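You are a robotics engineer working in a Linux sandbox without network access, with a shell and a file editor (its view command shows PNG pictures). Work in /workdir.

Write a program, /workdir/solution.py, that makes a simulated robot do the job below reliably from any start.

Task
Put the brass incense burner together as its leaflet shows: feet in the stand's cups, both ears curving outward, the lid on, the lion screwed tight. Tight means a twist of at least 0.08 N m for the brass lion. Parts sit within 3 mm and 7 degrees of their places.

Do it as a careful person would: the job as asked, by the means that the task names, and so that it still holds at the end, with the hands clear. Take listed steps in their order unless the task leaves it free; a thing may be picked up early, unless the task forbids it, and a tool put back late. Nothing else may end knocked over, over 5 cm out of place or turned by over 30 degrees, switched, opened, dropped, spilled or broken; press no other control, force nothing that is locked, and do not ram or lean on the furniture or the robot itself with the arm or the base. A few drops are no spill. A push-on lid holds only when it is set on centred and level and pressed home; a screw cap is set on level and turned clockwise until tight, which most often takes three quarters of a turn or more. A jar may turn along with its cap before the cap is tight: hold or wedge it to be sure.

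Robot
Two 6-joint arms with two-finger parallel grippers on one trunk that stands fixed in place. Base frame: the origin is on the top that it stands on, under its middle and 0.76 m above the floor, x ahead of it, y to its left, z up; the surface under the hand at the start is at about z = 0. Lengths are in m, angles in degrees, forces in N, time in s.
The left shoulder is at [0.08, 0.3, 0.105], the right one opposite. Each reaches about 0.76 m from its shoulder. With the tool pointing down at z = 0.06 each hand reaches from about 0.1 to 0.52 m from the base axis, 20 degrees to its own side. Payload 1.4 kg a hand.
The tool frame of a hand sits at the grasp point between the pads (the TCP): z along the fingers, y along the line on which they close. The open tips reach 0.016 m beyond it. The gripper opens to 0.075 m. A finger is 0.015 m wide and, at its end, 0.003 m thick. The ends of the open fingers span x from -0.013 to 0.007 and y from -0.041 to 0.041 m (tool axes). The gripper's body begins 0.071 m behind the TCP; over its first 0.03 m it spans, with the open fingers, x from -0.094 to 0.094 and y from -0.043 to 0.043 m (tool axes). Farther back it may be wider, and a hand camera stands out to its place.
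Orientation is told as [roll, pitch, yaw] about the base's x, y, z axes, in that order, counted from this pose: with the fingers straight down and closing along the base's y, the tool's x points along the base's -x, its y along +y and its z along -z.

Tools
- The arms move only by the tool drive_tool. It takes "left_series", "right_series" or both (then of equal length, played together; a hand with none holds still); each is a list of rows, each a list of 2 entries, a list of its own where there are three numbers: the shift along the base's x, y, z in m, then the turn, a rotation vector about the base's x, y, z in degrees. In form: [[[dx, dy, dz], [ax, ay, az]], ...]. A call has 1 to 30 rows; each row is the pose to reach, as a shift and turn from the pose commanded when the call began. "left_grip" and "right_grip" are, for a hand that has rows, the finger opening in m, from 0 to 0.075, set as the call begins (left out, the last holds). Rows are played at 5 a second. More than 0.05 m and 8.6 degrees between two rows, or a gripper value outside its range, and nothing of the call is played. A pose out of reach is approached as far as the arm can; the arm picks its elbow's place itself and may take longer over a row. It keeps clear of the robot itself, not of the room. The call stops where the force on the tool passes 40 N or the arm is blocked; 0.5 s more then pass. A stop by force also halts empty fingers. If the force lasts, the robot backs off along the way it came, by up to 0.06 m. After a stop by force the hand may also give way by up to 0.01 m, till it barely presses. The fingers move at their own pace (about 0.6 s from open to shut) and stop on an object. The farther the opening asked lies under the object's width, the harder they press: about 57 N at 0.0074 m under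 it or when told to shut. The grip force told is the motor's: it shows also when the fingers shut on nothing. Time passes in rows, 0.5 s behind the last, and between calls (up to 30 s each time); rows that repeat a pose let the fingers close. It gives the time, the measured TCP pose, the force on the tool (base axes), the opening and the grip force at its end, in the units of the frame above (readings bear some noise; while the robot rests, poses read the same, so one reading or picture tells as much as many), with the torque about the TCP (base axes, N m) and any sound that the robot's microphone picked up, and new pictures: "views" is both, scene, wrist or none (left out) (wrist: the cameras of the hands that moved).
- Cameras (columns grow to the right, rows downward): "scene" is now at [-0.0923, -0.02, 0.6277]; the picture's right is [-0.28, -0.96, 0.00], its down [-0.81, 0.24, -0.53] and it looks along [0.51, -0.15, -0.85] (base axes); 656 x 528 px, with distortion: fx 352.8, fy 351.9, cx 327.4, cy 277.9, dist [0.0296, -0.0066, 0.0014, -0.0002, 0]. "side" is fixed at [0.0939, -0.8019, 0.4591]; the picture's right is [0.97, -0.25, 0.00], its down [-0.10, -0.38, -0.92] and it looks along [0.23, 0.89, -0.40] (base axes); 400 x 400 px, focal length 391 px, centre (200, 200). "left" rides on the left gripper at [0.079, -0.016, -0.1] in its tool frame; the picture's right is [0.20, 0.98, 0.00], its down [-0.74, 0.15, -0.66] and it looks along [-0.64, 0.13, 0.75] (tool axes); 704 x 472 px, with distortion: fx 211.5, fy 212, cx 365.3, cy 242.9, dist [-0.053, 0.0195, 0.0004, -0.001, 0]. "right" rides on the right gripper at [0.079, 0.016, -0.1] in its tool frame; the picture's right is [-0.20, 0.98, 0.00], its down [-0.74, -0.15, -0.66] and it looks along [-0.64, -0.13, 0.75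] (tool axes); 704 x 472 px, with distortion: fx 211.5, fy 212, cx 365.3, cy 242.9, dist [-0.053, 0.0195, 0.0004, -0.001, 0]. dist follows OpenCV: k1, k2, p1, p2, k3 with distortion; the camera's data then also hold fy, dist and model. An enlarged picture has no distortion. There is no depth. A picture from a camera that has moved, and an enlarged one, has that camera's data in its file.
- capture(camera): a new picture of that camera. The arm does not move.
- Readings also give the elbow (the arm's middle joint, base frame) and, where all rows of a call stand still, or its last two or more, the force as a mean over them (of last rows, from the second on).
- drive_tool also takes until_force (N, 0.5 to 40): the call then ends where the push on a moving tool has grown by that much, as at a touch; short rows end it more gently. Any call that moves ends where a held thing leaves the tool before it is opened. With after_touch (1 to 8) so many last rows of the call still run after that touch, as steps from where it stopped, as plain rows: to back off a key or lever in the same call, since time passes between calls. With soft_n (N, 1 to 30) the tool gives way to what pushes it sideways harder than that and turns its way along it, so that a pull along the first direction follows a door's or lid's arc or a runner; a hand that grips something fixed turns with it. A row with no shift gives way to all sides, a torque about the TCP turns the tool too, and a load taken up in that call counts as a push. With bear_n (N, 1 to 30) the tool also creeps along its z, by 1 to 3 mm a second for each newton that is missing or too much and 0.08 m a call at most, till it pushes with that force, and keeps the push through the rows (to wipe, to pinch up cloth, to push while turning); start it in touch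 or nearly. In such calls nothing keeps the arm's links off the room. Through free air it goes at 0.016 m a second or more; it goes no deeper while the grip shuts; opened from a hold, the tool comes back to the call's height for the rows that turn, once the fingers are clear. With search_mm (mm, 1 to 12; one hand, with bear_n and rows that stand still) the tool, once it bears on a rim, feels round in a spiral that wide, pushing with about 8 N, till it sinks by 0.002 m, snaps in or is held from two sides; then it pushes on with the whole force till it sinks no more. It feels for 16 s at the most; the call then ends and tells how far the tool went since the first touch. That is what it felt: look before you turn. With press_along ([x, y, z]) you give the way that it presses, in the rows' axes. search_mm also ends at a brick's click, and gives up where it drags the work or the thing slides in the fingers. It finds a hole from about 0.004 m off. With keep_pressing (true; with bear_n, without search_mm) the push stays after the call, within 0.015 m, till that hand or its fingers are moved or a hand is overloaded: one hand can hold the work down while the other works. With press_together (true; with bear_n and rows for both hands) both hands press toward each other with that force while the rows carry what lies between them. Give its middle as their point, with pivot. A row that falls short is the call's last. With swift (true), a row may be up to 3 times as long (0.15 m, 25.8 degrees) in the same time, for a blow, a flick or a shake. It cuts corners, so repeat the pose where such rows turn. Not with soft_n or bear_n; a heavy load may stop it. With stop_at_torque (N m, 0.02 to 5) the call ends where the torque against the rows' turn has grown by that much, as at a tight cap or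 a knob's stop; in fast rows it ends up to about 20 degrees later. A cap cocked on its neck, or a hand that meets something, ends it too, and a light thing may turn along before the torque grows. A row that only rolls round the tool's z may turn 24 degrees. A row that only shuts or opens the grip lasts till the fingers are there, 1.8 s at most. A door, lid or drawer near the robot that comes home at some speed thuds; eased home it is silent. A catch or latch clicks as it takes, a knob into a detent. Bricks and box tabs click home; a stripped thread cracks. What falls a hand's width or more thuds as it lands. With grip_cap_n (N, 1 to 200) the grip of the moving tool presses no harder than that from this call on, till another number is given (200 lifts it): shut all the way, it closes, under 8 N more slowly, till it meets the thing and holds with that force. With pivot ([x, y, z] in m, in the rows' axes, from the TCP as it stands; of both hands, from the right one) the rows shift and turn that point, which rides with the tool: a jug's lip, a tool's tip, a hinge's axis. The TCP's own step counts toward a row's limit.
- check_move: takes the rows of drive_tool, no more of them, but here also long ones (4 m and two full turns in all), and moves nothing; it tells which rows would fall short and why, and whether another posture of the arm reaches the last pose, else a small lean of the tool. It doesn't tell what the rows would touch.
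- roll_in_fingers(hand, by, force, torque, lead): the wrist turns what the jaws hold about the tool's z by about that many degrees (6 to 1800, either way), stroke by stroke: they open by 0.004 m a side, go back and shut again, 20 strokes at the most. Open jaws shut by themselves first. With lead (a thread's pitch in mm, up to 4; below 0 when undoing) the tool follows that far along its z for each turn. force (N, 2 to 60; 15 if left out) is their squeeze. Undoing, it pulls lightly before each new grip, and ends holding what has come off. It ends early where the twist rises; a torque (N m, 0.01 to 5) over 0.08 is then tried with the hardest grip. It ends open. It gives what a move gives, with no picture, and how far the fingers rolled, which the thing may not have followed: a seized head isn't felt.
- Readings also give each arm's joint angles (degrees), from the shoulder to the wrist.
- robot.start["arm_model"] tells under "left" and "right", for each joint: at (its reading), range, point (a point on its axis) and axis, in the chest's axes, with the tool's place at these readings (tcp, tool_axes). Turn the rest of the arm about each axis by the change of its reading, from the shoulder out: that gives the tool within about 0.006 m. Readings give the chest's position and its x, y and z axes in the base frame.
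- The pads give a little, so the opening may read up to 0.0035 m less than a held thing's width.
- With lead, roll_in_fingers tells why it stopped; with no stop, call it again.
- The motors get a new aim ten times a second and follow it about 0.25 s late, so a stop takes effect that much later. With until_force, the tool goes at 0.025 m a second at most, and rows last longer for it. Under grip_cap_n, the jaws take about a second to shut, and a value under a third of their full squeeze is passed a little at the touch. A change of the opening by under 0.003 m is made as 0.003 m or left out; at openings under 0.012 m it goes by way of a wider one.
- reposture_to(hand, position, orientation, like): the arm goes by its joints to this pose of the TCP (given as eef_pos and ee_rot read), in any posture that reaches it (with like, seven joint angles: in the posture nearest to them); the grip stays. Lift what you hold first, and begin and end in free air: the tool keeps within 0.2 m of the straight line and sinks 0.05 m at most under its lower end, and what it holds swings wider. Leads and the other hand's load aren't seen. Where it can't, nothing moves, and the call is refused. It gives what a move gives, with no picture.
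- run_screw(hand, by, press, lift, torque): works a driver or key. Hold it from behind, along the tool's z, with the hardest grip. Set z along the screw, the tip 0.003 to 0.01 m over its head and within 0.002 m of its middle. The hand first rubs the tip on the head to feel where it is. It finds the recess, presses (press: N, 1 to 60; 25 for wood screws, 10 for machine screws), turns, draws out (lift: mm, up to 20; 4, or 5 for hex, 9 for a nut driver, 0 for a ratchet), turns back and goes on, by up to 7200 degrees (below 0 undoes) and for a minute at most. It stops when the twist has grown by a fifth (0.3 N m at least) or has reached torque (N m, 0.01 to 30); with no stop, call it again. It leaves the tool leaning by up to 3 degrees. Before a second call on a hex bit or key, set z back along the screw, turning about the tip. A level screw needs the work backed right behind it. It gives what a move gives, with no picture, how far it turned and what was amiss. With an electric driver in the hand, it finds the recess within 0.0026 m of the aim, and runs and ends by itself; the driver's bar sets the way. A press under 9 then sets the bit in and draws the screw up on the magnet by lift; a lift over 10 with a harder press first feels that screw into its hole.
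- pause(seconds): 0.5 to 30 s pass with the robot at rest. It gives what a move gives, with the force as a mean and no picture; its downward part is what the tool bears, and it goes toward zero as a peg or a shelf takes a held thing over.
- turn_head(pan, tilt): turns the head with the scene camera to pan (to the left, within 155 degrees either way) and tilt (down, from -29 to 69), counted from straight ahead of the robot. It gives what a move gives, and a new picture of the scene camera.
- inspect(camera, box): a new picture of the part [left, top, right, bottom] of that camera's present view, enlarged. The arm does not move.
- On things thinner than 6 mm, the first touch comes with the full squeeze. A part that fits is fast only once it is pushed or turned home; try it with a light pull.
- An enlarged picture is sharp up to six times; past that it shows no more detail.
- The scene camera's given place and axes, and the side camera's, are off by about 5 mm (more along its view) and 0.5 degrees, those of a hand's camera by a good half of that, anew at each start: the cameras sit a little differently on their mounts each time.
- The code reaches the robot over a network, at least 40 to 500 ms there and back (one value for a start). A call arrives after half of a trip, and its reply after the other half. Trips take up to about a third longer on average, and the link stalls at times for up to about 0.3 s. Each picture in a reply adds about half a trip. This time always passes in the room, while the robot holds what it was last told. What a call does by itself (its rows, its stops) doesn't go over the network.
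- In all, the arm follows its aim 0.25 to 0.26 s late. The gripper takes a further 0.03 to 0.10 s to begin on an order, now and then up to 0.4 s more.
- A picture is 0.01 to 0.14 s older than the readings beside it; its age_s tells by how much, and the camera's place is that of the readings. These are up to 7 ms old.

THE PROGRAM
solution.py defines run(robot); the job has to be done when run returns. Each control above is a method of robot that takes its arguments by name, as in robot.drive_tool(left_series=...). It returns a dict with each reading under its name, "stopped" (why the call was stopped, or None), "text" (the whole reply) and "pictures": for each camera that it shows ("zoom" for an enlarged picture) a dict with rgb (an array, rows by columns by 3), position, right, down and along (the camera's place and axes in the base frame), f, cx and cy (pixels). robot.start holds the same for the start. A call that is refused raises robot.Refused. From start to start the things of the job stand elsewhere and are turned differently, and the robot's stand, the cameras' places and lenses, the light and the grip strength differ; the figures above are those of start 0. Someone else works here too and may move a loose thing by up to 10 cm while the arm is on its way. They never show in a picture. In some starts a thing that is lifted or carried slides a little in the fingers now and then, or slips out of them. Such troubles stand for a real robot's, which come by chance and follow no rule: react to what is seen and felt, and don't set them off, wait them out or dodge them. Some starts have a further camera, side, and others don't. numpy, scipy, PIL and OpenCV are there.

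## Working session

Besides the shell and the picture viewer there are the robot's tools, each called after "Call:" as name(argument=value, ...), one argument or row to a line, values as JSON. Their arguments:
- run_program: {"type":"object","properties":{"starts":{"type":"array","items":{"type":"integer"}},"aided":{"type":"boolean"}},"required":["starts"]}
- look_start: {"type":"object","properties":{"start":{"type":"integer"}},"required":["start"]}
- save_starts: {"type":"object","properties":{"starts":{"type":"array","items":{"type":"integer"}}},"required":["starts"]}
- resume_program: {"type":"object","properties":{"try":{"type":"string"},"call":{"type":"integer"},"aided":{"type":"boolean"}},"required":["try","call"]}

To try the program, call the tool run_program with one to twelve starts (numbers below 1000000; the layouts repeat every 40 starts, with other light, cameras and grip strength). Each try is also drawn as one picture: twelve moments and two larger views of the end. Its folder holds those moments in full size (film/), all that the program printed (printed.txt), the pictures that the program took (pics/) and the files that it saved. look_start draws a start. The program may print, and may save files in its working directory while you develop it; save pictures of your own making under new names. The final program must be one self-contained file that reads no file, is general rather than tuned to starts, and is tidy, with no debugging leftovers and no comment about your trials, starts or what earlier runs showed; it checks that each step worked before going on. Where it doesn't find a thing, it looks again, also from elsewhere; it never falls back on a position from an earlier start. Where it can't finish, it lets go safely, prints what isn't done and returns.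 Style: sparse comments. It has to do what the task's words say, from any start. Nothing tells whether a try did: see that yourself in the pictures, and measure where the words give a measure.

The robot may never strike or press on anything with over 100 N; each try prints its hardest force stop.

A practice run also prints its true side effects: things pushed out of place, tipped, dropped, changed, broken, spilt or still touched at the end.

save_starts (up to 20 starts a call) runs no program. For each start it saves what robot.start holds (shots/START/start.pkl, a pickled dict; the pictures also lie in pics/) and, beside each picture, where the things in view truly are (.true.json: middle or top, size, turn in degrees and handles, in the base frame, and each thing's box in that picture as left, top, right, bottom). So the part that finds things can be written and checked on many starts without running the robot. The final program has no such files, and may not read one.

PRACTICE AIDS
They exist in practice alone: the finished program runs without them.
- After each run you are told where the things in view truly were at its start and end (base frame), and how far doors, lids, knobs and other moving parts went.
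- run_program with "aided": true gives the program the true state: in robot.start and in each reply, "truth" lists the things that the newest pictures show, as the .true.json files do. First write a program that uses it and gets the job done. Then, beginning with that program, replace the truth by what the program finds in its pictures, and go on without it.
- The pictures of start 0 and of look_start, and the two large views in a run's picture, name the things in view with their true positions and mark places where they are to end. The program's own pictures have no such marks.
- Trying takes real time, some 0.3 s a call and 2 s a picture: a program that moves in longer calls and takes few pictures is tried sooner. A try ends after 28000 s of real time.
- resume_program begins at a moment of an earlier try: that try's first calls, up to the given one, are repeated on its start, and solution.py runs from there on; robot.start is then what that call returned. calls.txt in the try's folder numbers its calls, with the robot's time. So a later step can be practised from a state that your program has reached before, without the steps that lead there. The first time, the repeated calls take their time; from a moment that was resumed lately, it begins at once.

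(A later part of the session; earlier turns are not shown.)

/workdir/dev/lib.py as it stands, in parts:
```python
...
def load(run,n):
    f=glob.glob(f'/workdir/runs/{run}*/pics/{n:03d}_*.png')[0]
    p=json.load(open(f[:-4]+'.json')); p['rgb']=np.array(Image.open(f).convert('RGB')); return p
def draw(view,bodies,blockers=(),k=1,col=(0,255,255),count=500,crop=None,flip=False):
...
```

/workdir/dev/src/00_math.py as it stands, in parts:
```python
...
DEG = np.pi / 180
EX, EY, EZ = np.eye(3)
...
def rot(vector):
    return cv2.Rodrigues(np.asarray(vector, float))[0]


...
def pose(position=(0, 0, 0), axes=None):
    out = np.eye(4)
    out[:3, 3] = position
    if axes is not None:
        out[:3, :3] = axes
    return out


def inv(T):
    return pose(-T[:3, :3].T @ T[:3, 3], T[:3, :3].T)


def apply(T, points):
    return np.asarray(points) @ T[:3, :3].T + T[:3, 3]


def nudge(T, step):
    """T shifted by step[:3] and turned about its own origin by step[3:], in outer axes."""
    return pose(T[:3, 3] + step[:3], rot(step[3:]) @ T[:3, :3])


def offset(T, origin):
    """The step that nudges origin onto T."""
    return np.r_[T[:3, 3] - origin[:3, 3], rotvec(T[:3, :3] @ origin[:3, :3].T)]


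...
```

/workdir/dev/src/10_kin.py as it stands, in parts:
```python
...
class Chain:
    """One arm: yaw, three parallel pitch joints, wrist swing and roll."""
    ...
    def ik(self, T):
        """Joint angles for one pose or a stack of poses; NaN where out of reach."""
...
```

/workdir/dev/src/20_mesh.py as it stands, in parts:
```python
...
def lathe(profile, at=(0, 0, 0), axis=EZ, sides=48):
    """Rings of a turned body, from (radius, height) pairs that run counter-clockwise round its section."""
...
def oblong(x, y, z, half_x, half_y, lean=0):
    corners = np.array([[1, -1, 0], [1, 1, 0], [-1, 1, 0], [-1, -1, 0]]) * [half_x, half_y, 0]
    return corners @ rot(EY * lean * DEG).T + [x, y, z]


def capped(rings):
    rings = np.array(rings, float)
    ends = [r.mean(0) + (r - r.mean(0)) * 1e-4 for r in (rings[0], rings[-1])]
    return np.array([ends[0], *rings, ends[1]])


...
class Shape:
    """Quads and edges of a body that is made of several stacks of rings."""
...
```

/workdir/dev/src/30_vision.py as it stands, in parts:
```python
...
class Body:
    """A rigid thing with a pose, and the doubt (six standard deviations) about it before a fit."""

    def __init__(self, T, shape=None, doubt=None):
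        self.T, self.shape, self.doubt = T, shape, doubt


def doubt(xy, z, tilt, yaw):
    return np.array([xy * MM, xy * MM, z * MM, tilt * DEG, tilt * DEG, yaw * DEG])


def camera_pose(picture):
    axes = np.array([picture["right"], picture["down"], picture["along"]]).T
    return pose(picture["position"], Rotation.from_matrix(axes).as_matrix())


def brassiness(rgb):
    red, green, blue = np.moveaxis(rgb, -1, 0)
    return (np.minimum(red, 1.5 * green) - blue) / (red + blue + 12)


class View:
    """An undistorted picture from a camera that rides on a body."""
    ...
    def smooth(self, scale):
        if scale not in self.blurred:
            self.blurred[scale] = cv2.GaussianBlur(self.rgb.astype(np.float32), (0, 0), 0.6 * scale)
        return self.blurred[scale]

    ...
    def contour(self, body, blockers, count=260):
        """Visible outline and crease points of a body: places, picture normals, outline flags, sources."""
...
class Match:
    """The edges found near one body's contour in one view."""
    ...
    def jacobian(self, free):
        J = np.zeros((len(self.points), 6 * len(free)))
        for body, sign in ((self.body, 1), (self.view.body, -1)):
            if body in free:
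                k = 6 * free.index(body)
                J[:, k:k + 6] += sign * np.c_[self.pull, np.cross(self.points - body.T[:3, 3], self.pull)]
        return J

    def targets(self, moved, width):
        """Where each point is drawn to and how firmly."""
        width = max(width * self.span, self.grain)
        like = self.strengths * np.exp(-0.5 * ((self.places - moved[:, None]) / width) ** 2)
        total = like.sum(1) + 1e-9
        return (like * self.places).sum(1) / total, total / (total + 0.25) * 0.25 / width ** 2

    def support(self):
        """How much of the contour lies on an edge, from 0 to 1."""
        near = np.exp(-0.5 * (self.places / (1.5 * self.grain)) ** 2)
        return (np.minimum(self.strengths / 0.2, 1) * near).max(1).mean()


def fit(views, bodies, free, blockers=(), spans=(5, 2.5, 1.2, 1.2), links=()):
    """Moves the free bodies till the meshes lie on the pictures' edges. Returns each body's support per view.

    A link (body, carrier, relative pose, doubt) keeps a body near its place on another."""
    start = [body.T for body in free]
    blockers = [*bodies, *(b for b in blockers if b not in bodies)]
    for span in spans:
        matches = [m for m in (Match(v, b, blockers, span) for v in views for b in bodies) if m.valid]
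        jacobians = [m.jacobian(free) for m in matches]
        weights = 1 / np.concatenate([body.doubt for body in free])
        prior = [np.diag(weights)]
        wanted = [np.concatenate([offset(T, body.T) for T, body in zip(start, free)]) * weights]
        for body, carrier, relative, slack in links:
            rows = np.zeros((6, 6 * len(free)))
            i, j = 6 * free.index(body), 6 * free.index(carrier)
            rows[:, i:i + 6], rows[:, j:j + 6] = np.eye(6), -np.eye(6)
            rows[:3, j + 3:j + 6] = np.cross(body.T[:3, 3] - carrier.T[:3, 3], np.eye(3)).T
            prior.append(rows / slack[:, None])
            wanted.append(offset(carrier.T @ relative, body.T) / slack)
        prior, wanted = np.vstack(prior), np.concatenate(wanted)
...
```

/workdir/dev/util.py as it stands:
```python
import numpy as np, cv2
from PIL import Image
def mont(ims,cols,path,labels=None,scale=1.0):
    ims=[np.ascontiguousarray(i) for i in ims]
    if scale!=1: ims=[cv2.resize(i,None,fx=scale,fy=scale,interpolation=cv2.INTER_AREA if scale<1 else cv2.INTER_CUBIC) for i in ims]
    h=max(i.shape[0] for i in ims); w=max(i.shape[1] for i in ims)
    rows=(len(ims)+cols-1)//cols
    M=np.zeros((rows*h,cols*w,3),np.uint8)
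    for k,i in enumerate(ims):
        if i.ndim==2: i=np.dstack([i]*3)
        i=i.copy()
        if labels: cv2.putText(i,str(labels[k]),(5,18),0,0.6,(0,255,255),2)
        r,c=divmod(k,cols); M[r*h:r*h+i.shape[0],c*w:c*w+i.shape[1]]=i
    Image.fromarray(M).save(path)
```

View /workdir/dev/v1.png

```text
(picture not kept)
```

```bash
cd /workdir/dev; cat > pm.py <<'E'
from lib import *
# parametric models: name -> (builder, params)
def tri(R): return [R*np.array([np.cos(a),np.sin(a),0]) for a in np.radians([30,150,270])]
def b_stand(p):
    pr=np.reshape(p['prof'],(-1,2)); top=pr[-1,1]; R,ro,ri,zt=p['cup']
    return Shape([lathe([(0,0),(pr[0,0],0),*pr,(0,top)])]+[lathe([(0,top-.5),(ro,top-.01),(ro,zt),(ri,zt),(ri,top+.1),(0,top+.1)],c,sides=24) for c in tri(R)])
def b_bowl(p):
    pr=np.reshape(p['prof'],(-1,2)); ro,ri,zt,zn=p['neck']; leg=np.reshape(p['leg'],(-1,2))
    st=[lathe([(0,pr[0,1]),*pr,(ro,zn),(ro,zt),(ri,zt),(ri,60),(0,60)])]
    st+=[lathe([(0,0),(p['toe'][0],0),*leg,(0,leg[-1,1])],c,sides=16) for c in tri(p['toe'][1])]
    x,hx,hy,z0,z1,mx,my,ix,iy,dz=p['sock']
    for s in (1,-1): st.append(capped([oblong(s*x,0,z0,hx,hy),oblong(s*x,0,z1,hx,hy),oblong(s*x,0,z1,mx,my),oblong(s*x,0,z1-dz,ix,iy),oblong(s*x,0,z0+3,ix,iy)]))
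    return Shape(st)
def b_lid(p):
    pr=np.reshape(p['prof'],(-1,2)); rs,rs0=p['spig']; rk,zk,zd,rt,zt=p['knob']
    return Shape([lathe([(0,0),(rs0,0),(rs,pr[0,1]),*pr,(rk,zd),(rk,zk),(0,zk)]),lathe([(0,zk-.5),(rt,zk),(rt,zt-1),(rt-.7,zt),(0,zt)],sides=16)])
def b_ear(p):
    L,c,tx,ty,cx,cy,sx,sy=p['ten']
    r=[oblong(0,0,-L,cx,cy),oblong(0,0,-L+c,tx,ty),oblong(0,0,0,tx,ty),oblong(0,0,0,sx,sy)]
    for xi,zi,xo,zo,w in np.reshape(p['sec'],(-1,5)): r.append([[xi,-w,zi],[xi,w,zi],[xo,w,zo],[xo,-w,zo]])
    s=Shape([capped(r)],crease=8); return s
def b_lion(p):
    r,h=p['base']; st=[lathe([(0,0),(r,0),(r,h),(0,h)],sides=32)]
    for k in ('body','head','snout'):
        y,z,a,b,c,l=p[k]; st.append(egg([0,y,z],[a,b,c],l,24 if k!='snout' else 16))
    x,y0,y1,z1,rl=p['leg']
    st+=[rod([s*x,y0,h-.5],[s*x,y1,z1],rl) for s in (1,-1)]
    t=np.reshape(p['tail'],(-1,3))
    st+=[rod([0,*t[i,:2]],[0,*t[i+1,:2]],t[i,2],t[i+1,2]) for i in (0,1)]
    y,z,R,rb,lean,a0,da=p['mane']
    st+=[egg([R*np.sin(a*DEG),y+lean*np.cos(a*DEG),z+R*np.cos(a*DEG)],[rb]*3,0,12) for a in a0+da*np.arange(-4,5)]
    return Shape(st,crease=45)
def b_block(p):
    hx,hy,h,x,y,sx,sy,zt=p['b']
    return Shape([box(0,0,0,h,hx,hy)]+[box(s*x,y,h-.1,zt,sx,sy) for s in (1,-1)])
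B=dict(stand=b_stand,bowl=b_bowl,lid=b_lid,ear=b_ear,lion=b_lion,block=b_block)
P0=dict(
 stand=dict(prof=[64,5,56,9,48,12,50,16,61,19,62,22.5,60.5,24],cup=[39.5,12.3,8.3,34]),
 bowl=dict(prof=[14,30,28,33,39,41,46,50,48,58,47.5,67,43,77,36,84],neck=[29.5,26.8,104,88],leg=[6.3,2.5,7,7,5,15,6.5,24,9,34,5,45],toe=[4,39.5],sock=[56,8.5,10.5,52,78,6.5,8.5,4.5,6.5,3]),
 lid=dict(prof=[34,7,34,10,31,16,25,23,17,27.5],spig=[25,24.5],knob=[10.5,43,29,2.7,50]),
 ear=dict(ten=[20,3,4,6,2.5,4.5,5.5,8],sec=[5.5,17,-5.5,17,9.5, 7.5,33,-4,35,11.5, 13,46,2,50,13.5, 22,55,12,62,15, 33,56,24,63,15]),
 lion=dict(base=[12.4,11],body=[3.4,21,9.5,14.3,9.6,11],head=[-5.8,36.8,10,10.8,9.2,0],snout=[-16.6,32,6,4,3.7,0],leg=[5,-9.7,-9.3,25,3],tail=[14.6,25.8,2.7,19.2,31.4,3.5,14.8,39.6,2.2],mane=[0,37,10,2.6,1.5,0,30]),
 block=dict(b=[70,35,12,35,0,15,14,28]))
import os
P=pickle.load(open('/workdir/dev/P.pkl','rb')) if os.path.exists('/workdir/dev/P.pkl') else {}
for n in P0:
    P.setdefault(n,{})
    for k in P0[n]: P[n].setdefault(k,np.array(P0[n][k],float))
S={n:B[n](P[n]) for n in B}
def flat(x,y,yaw): return pose([x,y,0],rot(EZ*yaw*DEG))
E
cat > t2.py <<'E'
from pm import *
z=pickle.load(open('/workdir/runs/003_start3/z.pkl','rb'))
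cam=Body(camera_pose(z['stand']),doubt=doubt(5,5,.5,.5))
V={k:View(z[k],cam) for k in('stand','bowl','lid','block','lion2')}
D=doubt(.3,.05,.05,.5)
b=dict(stand=Body(flat(.345,-.006,-36),S['stand'],D),bowl=Body(flat(.414,-.193,-58),S['bowl'],D),lid=Body(flat(.234,.071,0),S['lid'],D))
t=time.time()
r=fit([V[k] for k in b],list(b.values()),[cam,*b.values()],spans=(12,8,5,3,2)); print(time.time()-t,np.array(list(r.values())))
print(offset(cam.T,camera_pose(z['stand']))/U)
bl=Body(flat(.506,-.113,-38),S['block'])
e=[Body(bl.T@pose([s*.035,0,.031],rot(EZ*90*DEG)),S['ear']) for s in(1,-1)]
mont([draw(V[k],[b[k]],crop=25) for k in b]+[draw(V['block'],[bl]+e,crop=25)],4,'v1.png',scale=1.2)
E
python3 t2.py
```

```text
0.34624314308166504 [0.43 0.68 0.42 0.5  0.7 ]
[-2.98 -1.76 -5.16  0.07  0.09  0.51]
```

View /workdir/dev/v1.png

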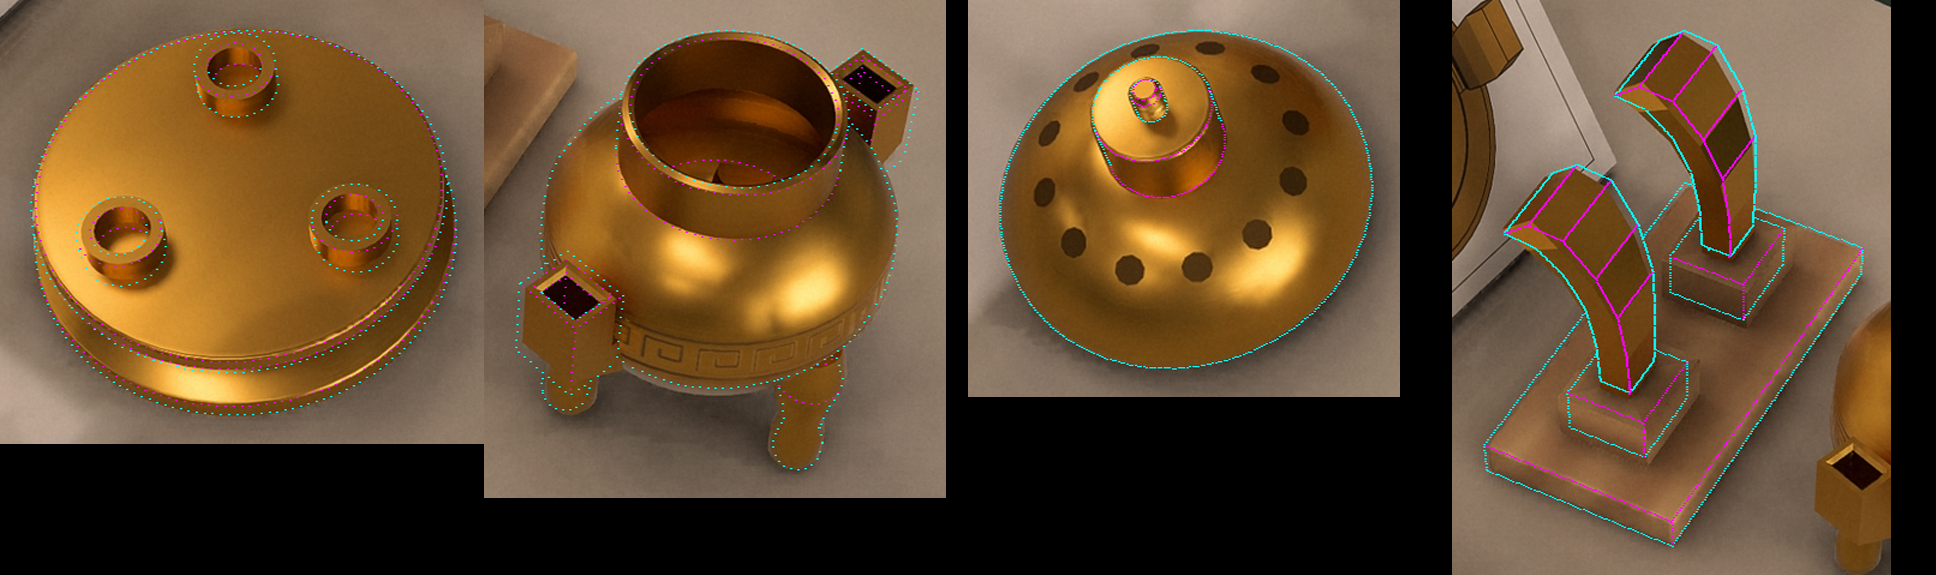

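```bash
cd /workdir/dev; python3 - <<'E'
s=open('src/30_vision.py').read()
s=s.replace('''    """A rigid thing with a pose, and the doubt (six standard deviations) about it before a fit."""

    def __init__(self, T, shape=None, doubt=None):
        self.T, self.shape, self.doubt = T, shape, doubt
''','''    """A rigid thing: its pose, where it is expected before a fit, and six standard deviations of that."""

    def __init__(self, T, shape=None, spread=None):
        self.shape = shape
        self.expect(T, spread)

    def expect(self, T, spread):
        self.T, self.expected, self.doubt = T, T, spread
''')
s=s.replace("    start = [body.T for body in free]\n","")
s=s.replace("offset(T, body.T) for T, body in zip(start, free)","offset(body.expected, body.T) for body in free")
s+='''

def aim(view, bodies, blockers, degrees):
    """Swings a camera so that the bodies' outlines fall on the edges of the brass in its picture."""
    found = [view.contour(body, [*bodies, *blockers], 100) for body in bodies]
    points, across, outline = (np.concatenate([f[k] for f in found]) for k in range(3))
    if outline.sum() < 20:
        return
    T, across = view.T, across[outline]
    local = apply(inv(T), points[outline])
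    gap = max(2, int(view.f[0] * 0.5 * DEG))
    brass = np.clip((brassiness(view.smooth(gap)) - 0.2) / 0.3, 0, 1)
    grid = np.arange(-degrees, degrees + 0.1, 0.5) * DEG
    swings = np.array([(a, b, 0) for a in grid for b in grid])
    p = local @ Rotation.from_rotvec(swings).as_matrix()
    pixels = p[..., :2] / p[..., 2:] * view.f + view.centre
    inner, outer = (cv2.remap(brass, (pixels + k * gap * across).astype(np.float32), None, cv2.INTER_LINEAR,
                              borderMode=cv2.BORDER_REPLICATE) for k in (-1, 1))
    best = swings[np.argmax((inner - 0.8 * outer).mean(1) - 0.05 * (swings ** 2).sum(1) / grid[0] ** 2)]
    view.body.T = T @ pose(axes=rot(best)) @ inv(view.mount)
'''
open('src/30_vision.py','w').write(s)
E
cat > ba.py <<'E'
from pm import *
def bundle(groups,keys,spans,sig=1.0):
    # groups: list of (views, bodies, free); keys: list of (shape, key)
    for span in spans:
        idx=[(n,k,i) for n,k in keys for i in range(len(P[n][k]))]
        dE={}
        for j,(n,k,i) in enumerate(idx):
            q={a:b.copy() for a,b in P[n].items()}; q[k][i]+=1e-3
            dE[j]=(B[n](q).edges-S[n].edges)/1e-3
        free=[]
        for g in groups: free+=[b for b in g[2] if b not in free]
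        n6=6*len(free); ms=[];Js=[]
        for views,bodies,_ in groups:
            for v in views:
                for b in bodies:
                    if b.name=='block': continue
                    m=Match(v,b,bodies,span)
                    if not m.valid or m.per_mm<1.8: continue
                    J=np.zeros((len(m.points),n6+len(idx))); J[:,:n6]=m.jacobian(free)
                    ei,sh=m.source; pl=m.pull@b.T[:3,:3]
                    for j,(n,k,i) in enumerate(idx):
                        if n==b.name: J[:,n6+j]=((dE[j][ei,0]*(1-sh)+dE[j][ei,1]*sh)*pl).sum(1)
                    ms.append(m);Js.append(J)
        w=np.r_[1/np.concatenate([b.doubt for b in free]),np.full(len(idx),1/sig)]
        want=np.r_[np.concatenate([offset(b.expected,b.T) for b in free]),np.zeros(len(idx))]
        step=np.zeros(len(w))
        for width in np.geomspace(.6,.15,10):
            A=np.diag(w*w); bb=w*w*want
            for m,J in zip(ms,Js):
                g,wt=m.targets(J@step,width); A=A+(J.T*wt)@J; bb=bb+J.T@(wt*g)
            step=np.linalg.solve(A,bb)
        for k,b in enumerate(free): b.T=nudge(b.T,step[6*k:6*k+6])
        for j,(n,k,i) in enumerate(idx): P[n][k][i]+=step[n6+j]
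        for n in {n for n,_ in keys}:
            S[n].__dict__.update(B[n](P[n]).__dict__)
        print(span,'support',{n:round(float(np.mean([m.support() for m in ms if m.body.name==n])),2) for n in {m.body.name for m in ms}})
def mk(name,T,d):
    b=Body(T,S[name],d); b.name=name; return b
d0=pickle.load(open('/workdir/shots/8/start.pkl','rb'))
TOOL=np.diag([-1.,1,-1])
def read_pose(r,h): return pose(r[h+'_eef_pos'],Rotation.from_euler('xyz',r[h+'_ee_rot'],degrees=True).as_matrix()@TOOL)
MOUNT={h:inv(read_pose(d0,h))@camera_pose(d0['pictures'][h]) for h in('left','right')}
CH={h:Chain(d0['arm_model'][h],np.array([0,0,.105])) for h in MOUNT}
def at_centre(name,c,R):
    return pose(np.array(c)-R@S[name].middle,R)
E
cat > t3.py <<'E'
from ba import *
D=doubt(.3,.02,.02,.3)
# start 8
cam=Body(camera_pose(load('005',12)),None,doubt(5,5,.5,.5))
sv=[View(load('005',n),cam) for n in range(12,18)]
bl=mk('block',flat(.476,-.196,-47),D)
R=rot(EZ*43*DEG)@rot(EY*2*DEG)
Rl=rot(EZ*115*DEG)@rot(EX*85*DEG)
bs=[mk('stand',flat(.164,-.101,164),D),mk('bowl',flat(.392,-.276,-32),D),mk('lid',flat(.252,.028,0),D),mk('ear',at_centre('ear',[.463,-.16,.053],R),doubt(1,1,2,1)),
    mk('ear',at_centre('ear',[.342,-.045,.012],Rl),doubt(1,1,2,2)),mk('lion',flat(.245,-.188,-44),doubt(3,.02,.02,1)),bl]
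fit(sv[:3],bs[:3],[cam]+bs[:3],spans=(12,8,5,3,2)); fit(sv[3:],bs[3:6],bs[3:6],[bl],spans=(6,4,2))
views=list(sv); free=[cam]+bs[:6]; hands=[]
for a,b in zip((30,35,41,46,52,57,63,68,73,78,84,89,94,99,104),(31,37,42,47,53,59,64,70,75,80,85,90,95,101,106)):
    p=load('005',a); h=Body(camera_pose(p)@inv(MOUNT['right']),None,doubt(8,8,4,4))
    vf=View(p,h,MOUNT['right']); vz=View(load('005',b),h,MOUNT['right'])
    aim(vf,bs[:6],[bl],8); fit([vf],bs[:6],[h],[bl],spans=(12,8,5)); r=fit([vf,vz],bs[:6],[h],[bl],spans=(5,3,2))
    views+=[vf,vz]; free.append(h); hands.append(h)
# start 3
z=pickle.load(open('/workdir/runs/003_start3/z.pkl','rb'))
cam3=Body(camera_pose(z['stand']),None,doubt(5,5,.5,.5))
v3=[View(z[k],cam3) for k in('stand','bowl','lid','block','lion2')]
R=rot(EZ*52*DEG)@rot(EY*2*DEG); Rl=rot(EZ*165*DEG)@rot(EY*96*DEG)
best=None
b3=[mk('stand',flat(.345,-.006,-36),D),mk('bowl',flat(.414,-.193,-58),D),mk('lid',flat(.234,.071,0),D),mk('ear',at_centre('ear',[.487,-.08,.053],R),doubt(1,1,2,1)),mk('ear',at_centre('ear',[.542,-.123,.053],R),doubt(1,1,2,1)),mk('block',flat(.506,-.113,-38),D)]
fit(v3[:3],b3[:3],[cam3]+b3[:3],spans=(12,8,5,3,2)); fit(v3[3:4],b3[3:5],b3[3:5],[b3[5]],spans=(6,4,2))
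for yaw in range(0,360,15):
    li=mk('lion',at_centre('lion',[.155,-.051,.010],rot(EZ*yaw*DEG)@rot(EY*96*DEG)),doubt(2,1,3,10))
    li2=mk('lion',at_centre('lion',[.155,-.051,.010],rot(EZ*yaw*DEG)@rot(EY*-96*DEG)),doubt(2,1,3,10))
    for l in(li,li2):
        s=list(fit(v3[4:],[l],[l],spans=(6,3,1.5)).values())[0]
        if best is None or s>best[0]: best=(s,l)
print('lion',best[0],best[1].T); best[1].expected=best[1].T
b3.insert(0,best[1])
G=[(views,bs,free),(v3,b3,[cam3]+b3[:-1])]
keys=[(n,k) for n in('stand','bowl','lid','ear','lion') for k in P[n]]
bundle(G,keys,(4,3,3,2,2,2,1.5,1.5,1,1,1,1),sig=.6)
for n in P:
    for k in P[n]: print(n,k,P[n][k].round(1).tolist())
pickle.dump(P,open('P.pkl','wb'))
print('cams',offset(cam.T,cam.expected)/U,offset(cam3.T,cam3.expected)/U)
for b in bs+b3: print(b.name,offset(b.T,b.expected)/U)
for h in hands: 
    d=offset(h.T,h.expected); R=h.expected[:3,:3]
    print(CH['right'].ik(h.expected)/DEG,d/U,(CH['right'].ik(h.T)-CH['right'].ik(h.expected))/DEG)
sel=[(31,0),(47,1),(53,1),(59,1),(64,2),(70,2),(80,3),(90,3),(95,5),(101,5)]
zs=dict(zip((31,37,42,47,53,59,64,70,75,80,85,90,95,101,106),views[7::2]))
ims=[draw(zs[n],[bs[k]],bs,crop=15,flip=True) for n,k in sel]+[draw(sv[4],[bs[4]],crop=15),draw(v3[4],[b3[0]],crop=15)]
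mont(ims,4,'v1.png')
E
time python3 t3.py
```

```text
lion 0.44128054049455256 [[ 0.   -0.83 -0.56  0.17]
 [-0.15  0.55 -0.82 -0.03]
 [ 0.99  0.08 -0.12  0.01]
 [ 0.    0.    0.    1.  ]]
4 support {'lid': 0.39, 'ear': 0.31, 'bowl': 0.26, 'stand': 0.23, 'lion': 0.23}
3 support {'lid': 0.49, 'ear': 0.61, 'bowl': 0.45, 'stand': 0.51, 'lion': 0.43}
3 support {'lid': 0.57, 'ear': 0.72, 'bowl': 0.54, 'stand': 0.58, 'lion': 0.56}
2 support {'lid': 0.59, 'ear': 0.72, 'bowl': 0.52, 'stand': 0.6, 'lion': 0.59}
2 support {'lid': 0.62, 'ear': 0.74, 'bowl': 0.55, 'stand': 0.62, 'lion': 0.61}
2 support {'lid': 0.52, 'ear': 0.74, 'bowl': 0.52, 'stand': 0.63, 'lion': 0.61}
1.5 support {'lid': 0.52, 'ear': 0.74, 'bowl': 0.55, 'stand': 0.63, 'lion': 0.61}
1.5 support {'lid': 0.52, 'ear': 0.74, 'bowl': 0.53, 'stand': 0.64, 'lion': 0.6}
1 support {'lid': 0.52, 'ear': 0.74, 'bowl': 0.56, 'stand': 0.64, 'lion': 0.62}
1 support {'lid': 0.52, 'ear': 0.74, 'bowl': 0.53, 'stand': 0.64, 'lion': 0.61}
1 support {'lid': 0.52, 'ear': 0.75, 'bowl': 0.55, 'stand': 0.65, 'lion': 0.61}
1 support {'lid': 0.52, 'ear': 0.75, 'bowl': 0.55, 'stand': 0.64, 'lion': 0.62}
stand prof [63.7, 7.4, 56.0, 9.0, 47.4, 12.9, 49.8, 16.5, 61.0, 21.4, 60.5, 26.4, 60.0, 26.6]
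stand cup [38.1, 12.1, 8.2, 34.7]
bowl prof [14.0, 30.1, 27.9, 34.8, 38.8, 41.5, 45.5, 50.1, 47.0, 58.0, 47.3, 68.1, 42.3, 77.3, 35.8, 83.6]
bowl neck [29.0, 26.0, 105.2, 89.2]
bowl leg [6.4, 2.4, 7.5, 8.7, 6.5, 16.9, 6.8, 22.7, 9.6, 33.7, 4.1, 45.5]
bowl toe [2.4, 38.0]
bowl sock [57.0, 7.3, 9.3, 51.7, 79.2, 5.4, 7.4, 4.6, 6.2, 3.0]
lid prof [33.9, 7.2, 33.4, 9.0, 30.6, 16.3, 23.3, 21.2, 16.5, 26.6]
lid spig [25.1, 21.6]
lid knob [10.9, 43.1, 29.8, 2.9, 50.6]
ear ten [17.0, 2.4, 4.1, 5.9, 2.8, 4.7, 5.5, 9.0]
ear sec [5.6, 17.1, -5.7, 17.1, 8.8, 7.6, 33.0, -3.5, 33.7, 10.9, 13.8, 46.4, 2.5, 48.7, 12.8, 23.6, 55.8, 12.5, 61.1, 14.8, 33.7, 58.4, 22.6, 66.5, 12.9]
lion base [11.9, 11.2]
lion body [2.6, 21.1, 9.4, 14.0, 10.3, 9.7]
lion head [-8.4, 35.7, 10.9, 9.8, 10.2, 0.0]
lion snout [-16.7, 32.2, 6.0, 3.4, 4.6, -0.0]
lion leg [6.0, -8.7, -8.8, 25.0, 3.1]
lion tail [13.8, 26.5, 3.4, 16.3, 30.2, 4.2, 11.9, 39.4, 1.9]
lion mane [-3.0, 36.9, 9.4, 0.6, 1.1, -1.2, 30.8]
block b [70.0, 35.0, 12.0, 35.0, 0.0, 15.0, 14.0, 28.0]
cams [-1.11 -6.26  2.46 -0.19  0.25  0.39] [-2.65 -1.73 -4.44  0.02  0.11  0.59]
stand [ 0.36  0.01 -0.    0.    0.    0.4 ]
bowl [-0.11  0.08  0.   -0.   -0.    0.09]
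lid [ 0.13  0.18  0.   -0.    0.   -0.01]
ear [-0.37 -0.19 -1.91  0.19 -0.78  0.35]
ear [-1.57 -1.64 -1.53  1.98  1.51  0.3 ]
lion [-0.65 -1.95  0.    0.    0.    0.49]
block [0. 0. 0. 0. 0. 0.]
lion [ 0.05  0.11 -0.23 -3.21 -4.66 -3.25]
stand [ 0.13 -0.1   0.   -0.    0.   -0.07]
bowl [ 0.11 -0.13  0.   -0.   -0.    0.37]
lid [-0.1   0.26  0.    0.   -0.   -0.02]
ear [-0.83 -0.08 -1.19  0.08 -0.96 -0.42]
ear [-0.51 -0.21 -1.43  0.12 -1.01 -0.43]
block [0. 0. 0. 0. 0. 0.]
[ 93.96 -41.18 140.59  60.1  127.83  57.13] [-12.61  -4.13  -7.16   0.81   1.79  -0.9 ] [ 4.21 -0.2   1.02  2.36  0.05  6.81]
[  9.89 -28.66 128.65  77.25  47.86 -85.46] [-3.91 -7.35 -1.01  1.58 -0.09 -0.25] [-4.27 -0.43  0.93  2.92 -1.63 -5.46]
[ 59.18  -1.63 107.13  68.9   89.87  -2.68] [-12.08  -7.48   0.03   0.55   1.2   -0.87] [ 0.49 -2.62  2.49  0.25 -1.17  1.49]
[ 73.2  -47.11 142.44  76.93 152.14  81.2 ] [ -9.46   0.1  -10.06   2.02   0.78  -1.04] [ 4.55  1.91  1.09  5.75 -0.94 11.93]
[-65.34 -38.11 140.08  70.67  28.19 -81.17] [ 1.02  2.08 -1.93  1.    0.25 -1.1 ] [ 0.78 -1.38  1.08 -2.2   0.09  3.98]
[ 0.64  5.48 81.4  78.73 88.97 -2.27] [-12.64   3.13   2.19   1.99   0.23  -0.67] [-0.53 -2.47  2.17  0.5  -1.89  0.63]
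[100.71 -18.54 139.81  32.46 149.01  59.34] [-12.92  -5.1  -11.83  -0.04   1.02   0.34] [3.17 1.23 0.92 2.68 0.22 5.83]
[ 33.95 -29.94 140.06  27.02  57.82 -27.94] [-10.38  -9.45  -6.13  -0.26   2.37  -0.37] [-1.35 -1.85  1.54  2.43 -1.46 -0.01]
[57.22 33.96 59.04 82.45 89.46 -1.82] [-10.7   -7.45   1.32   0.25   1.6    0.8 ] [ 0.14 -2.63  3.91 -0.61 -1.53 -0.55]
[ 56.61 -14.58 130.46  32.15 146.77  52.04] [-12.52   1.39  -8.97   2.02  -0.38   1.63] [ 2.11 -2.76  4.1  -2.02 -0.39  1.47]
[ -5.31  -0.59  98.32  56.1   55.06 -49.28] [-11.38  -5.72   1.45   1.57  -0.67   0.05] [-2.2  -2.47  2.54  0.39 -2.46 -1.62]
[16.19  9.33 77.79 68.76 89.05 -1.9 ] [-8.95  0.04 -1.14  1.29  1.5  -0.13] [-0.41 -0.97  1.18  0.86 -1.63  0.41]
[ 82.2  -38.84 132.75  80.78 132.42  83.08] [-10.67  -0.46  -6.74   1.05   1.98  -1.82] [ 2.72  0.55  0.67  2.08 -1.8   6.22]
[-20.68 -30.21 129.41  76.97  47.63 -84.37] [-4.82 -4.62 -1.64  2.11 -0.96  0.01] [-4.94  0.69  0.77  3.14 -2.45 -6.74]
[ 27.31  -5.85 100.91  79.09  89.28  -2.69] [-11.93  -2.49  -0.2    1.7    1.13  -0.25] [-0.69 -2.32  2.11  0.45 -2.06 -0.23]
real	0m23.350s
user	0m42.407s
sys	0m0.750s
```

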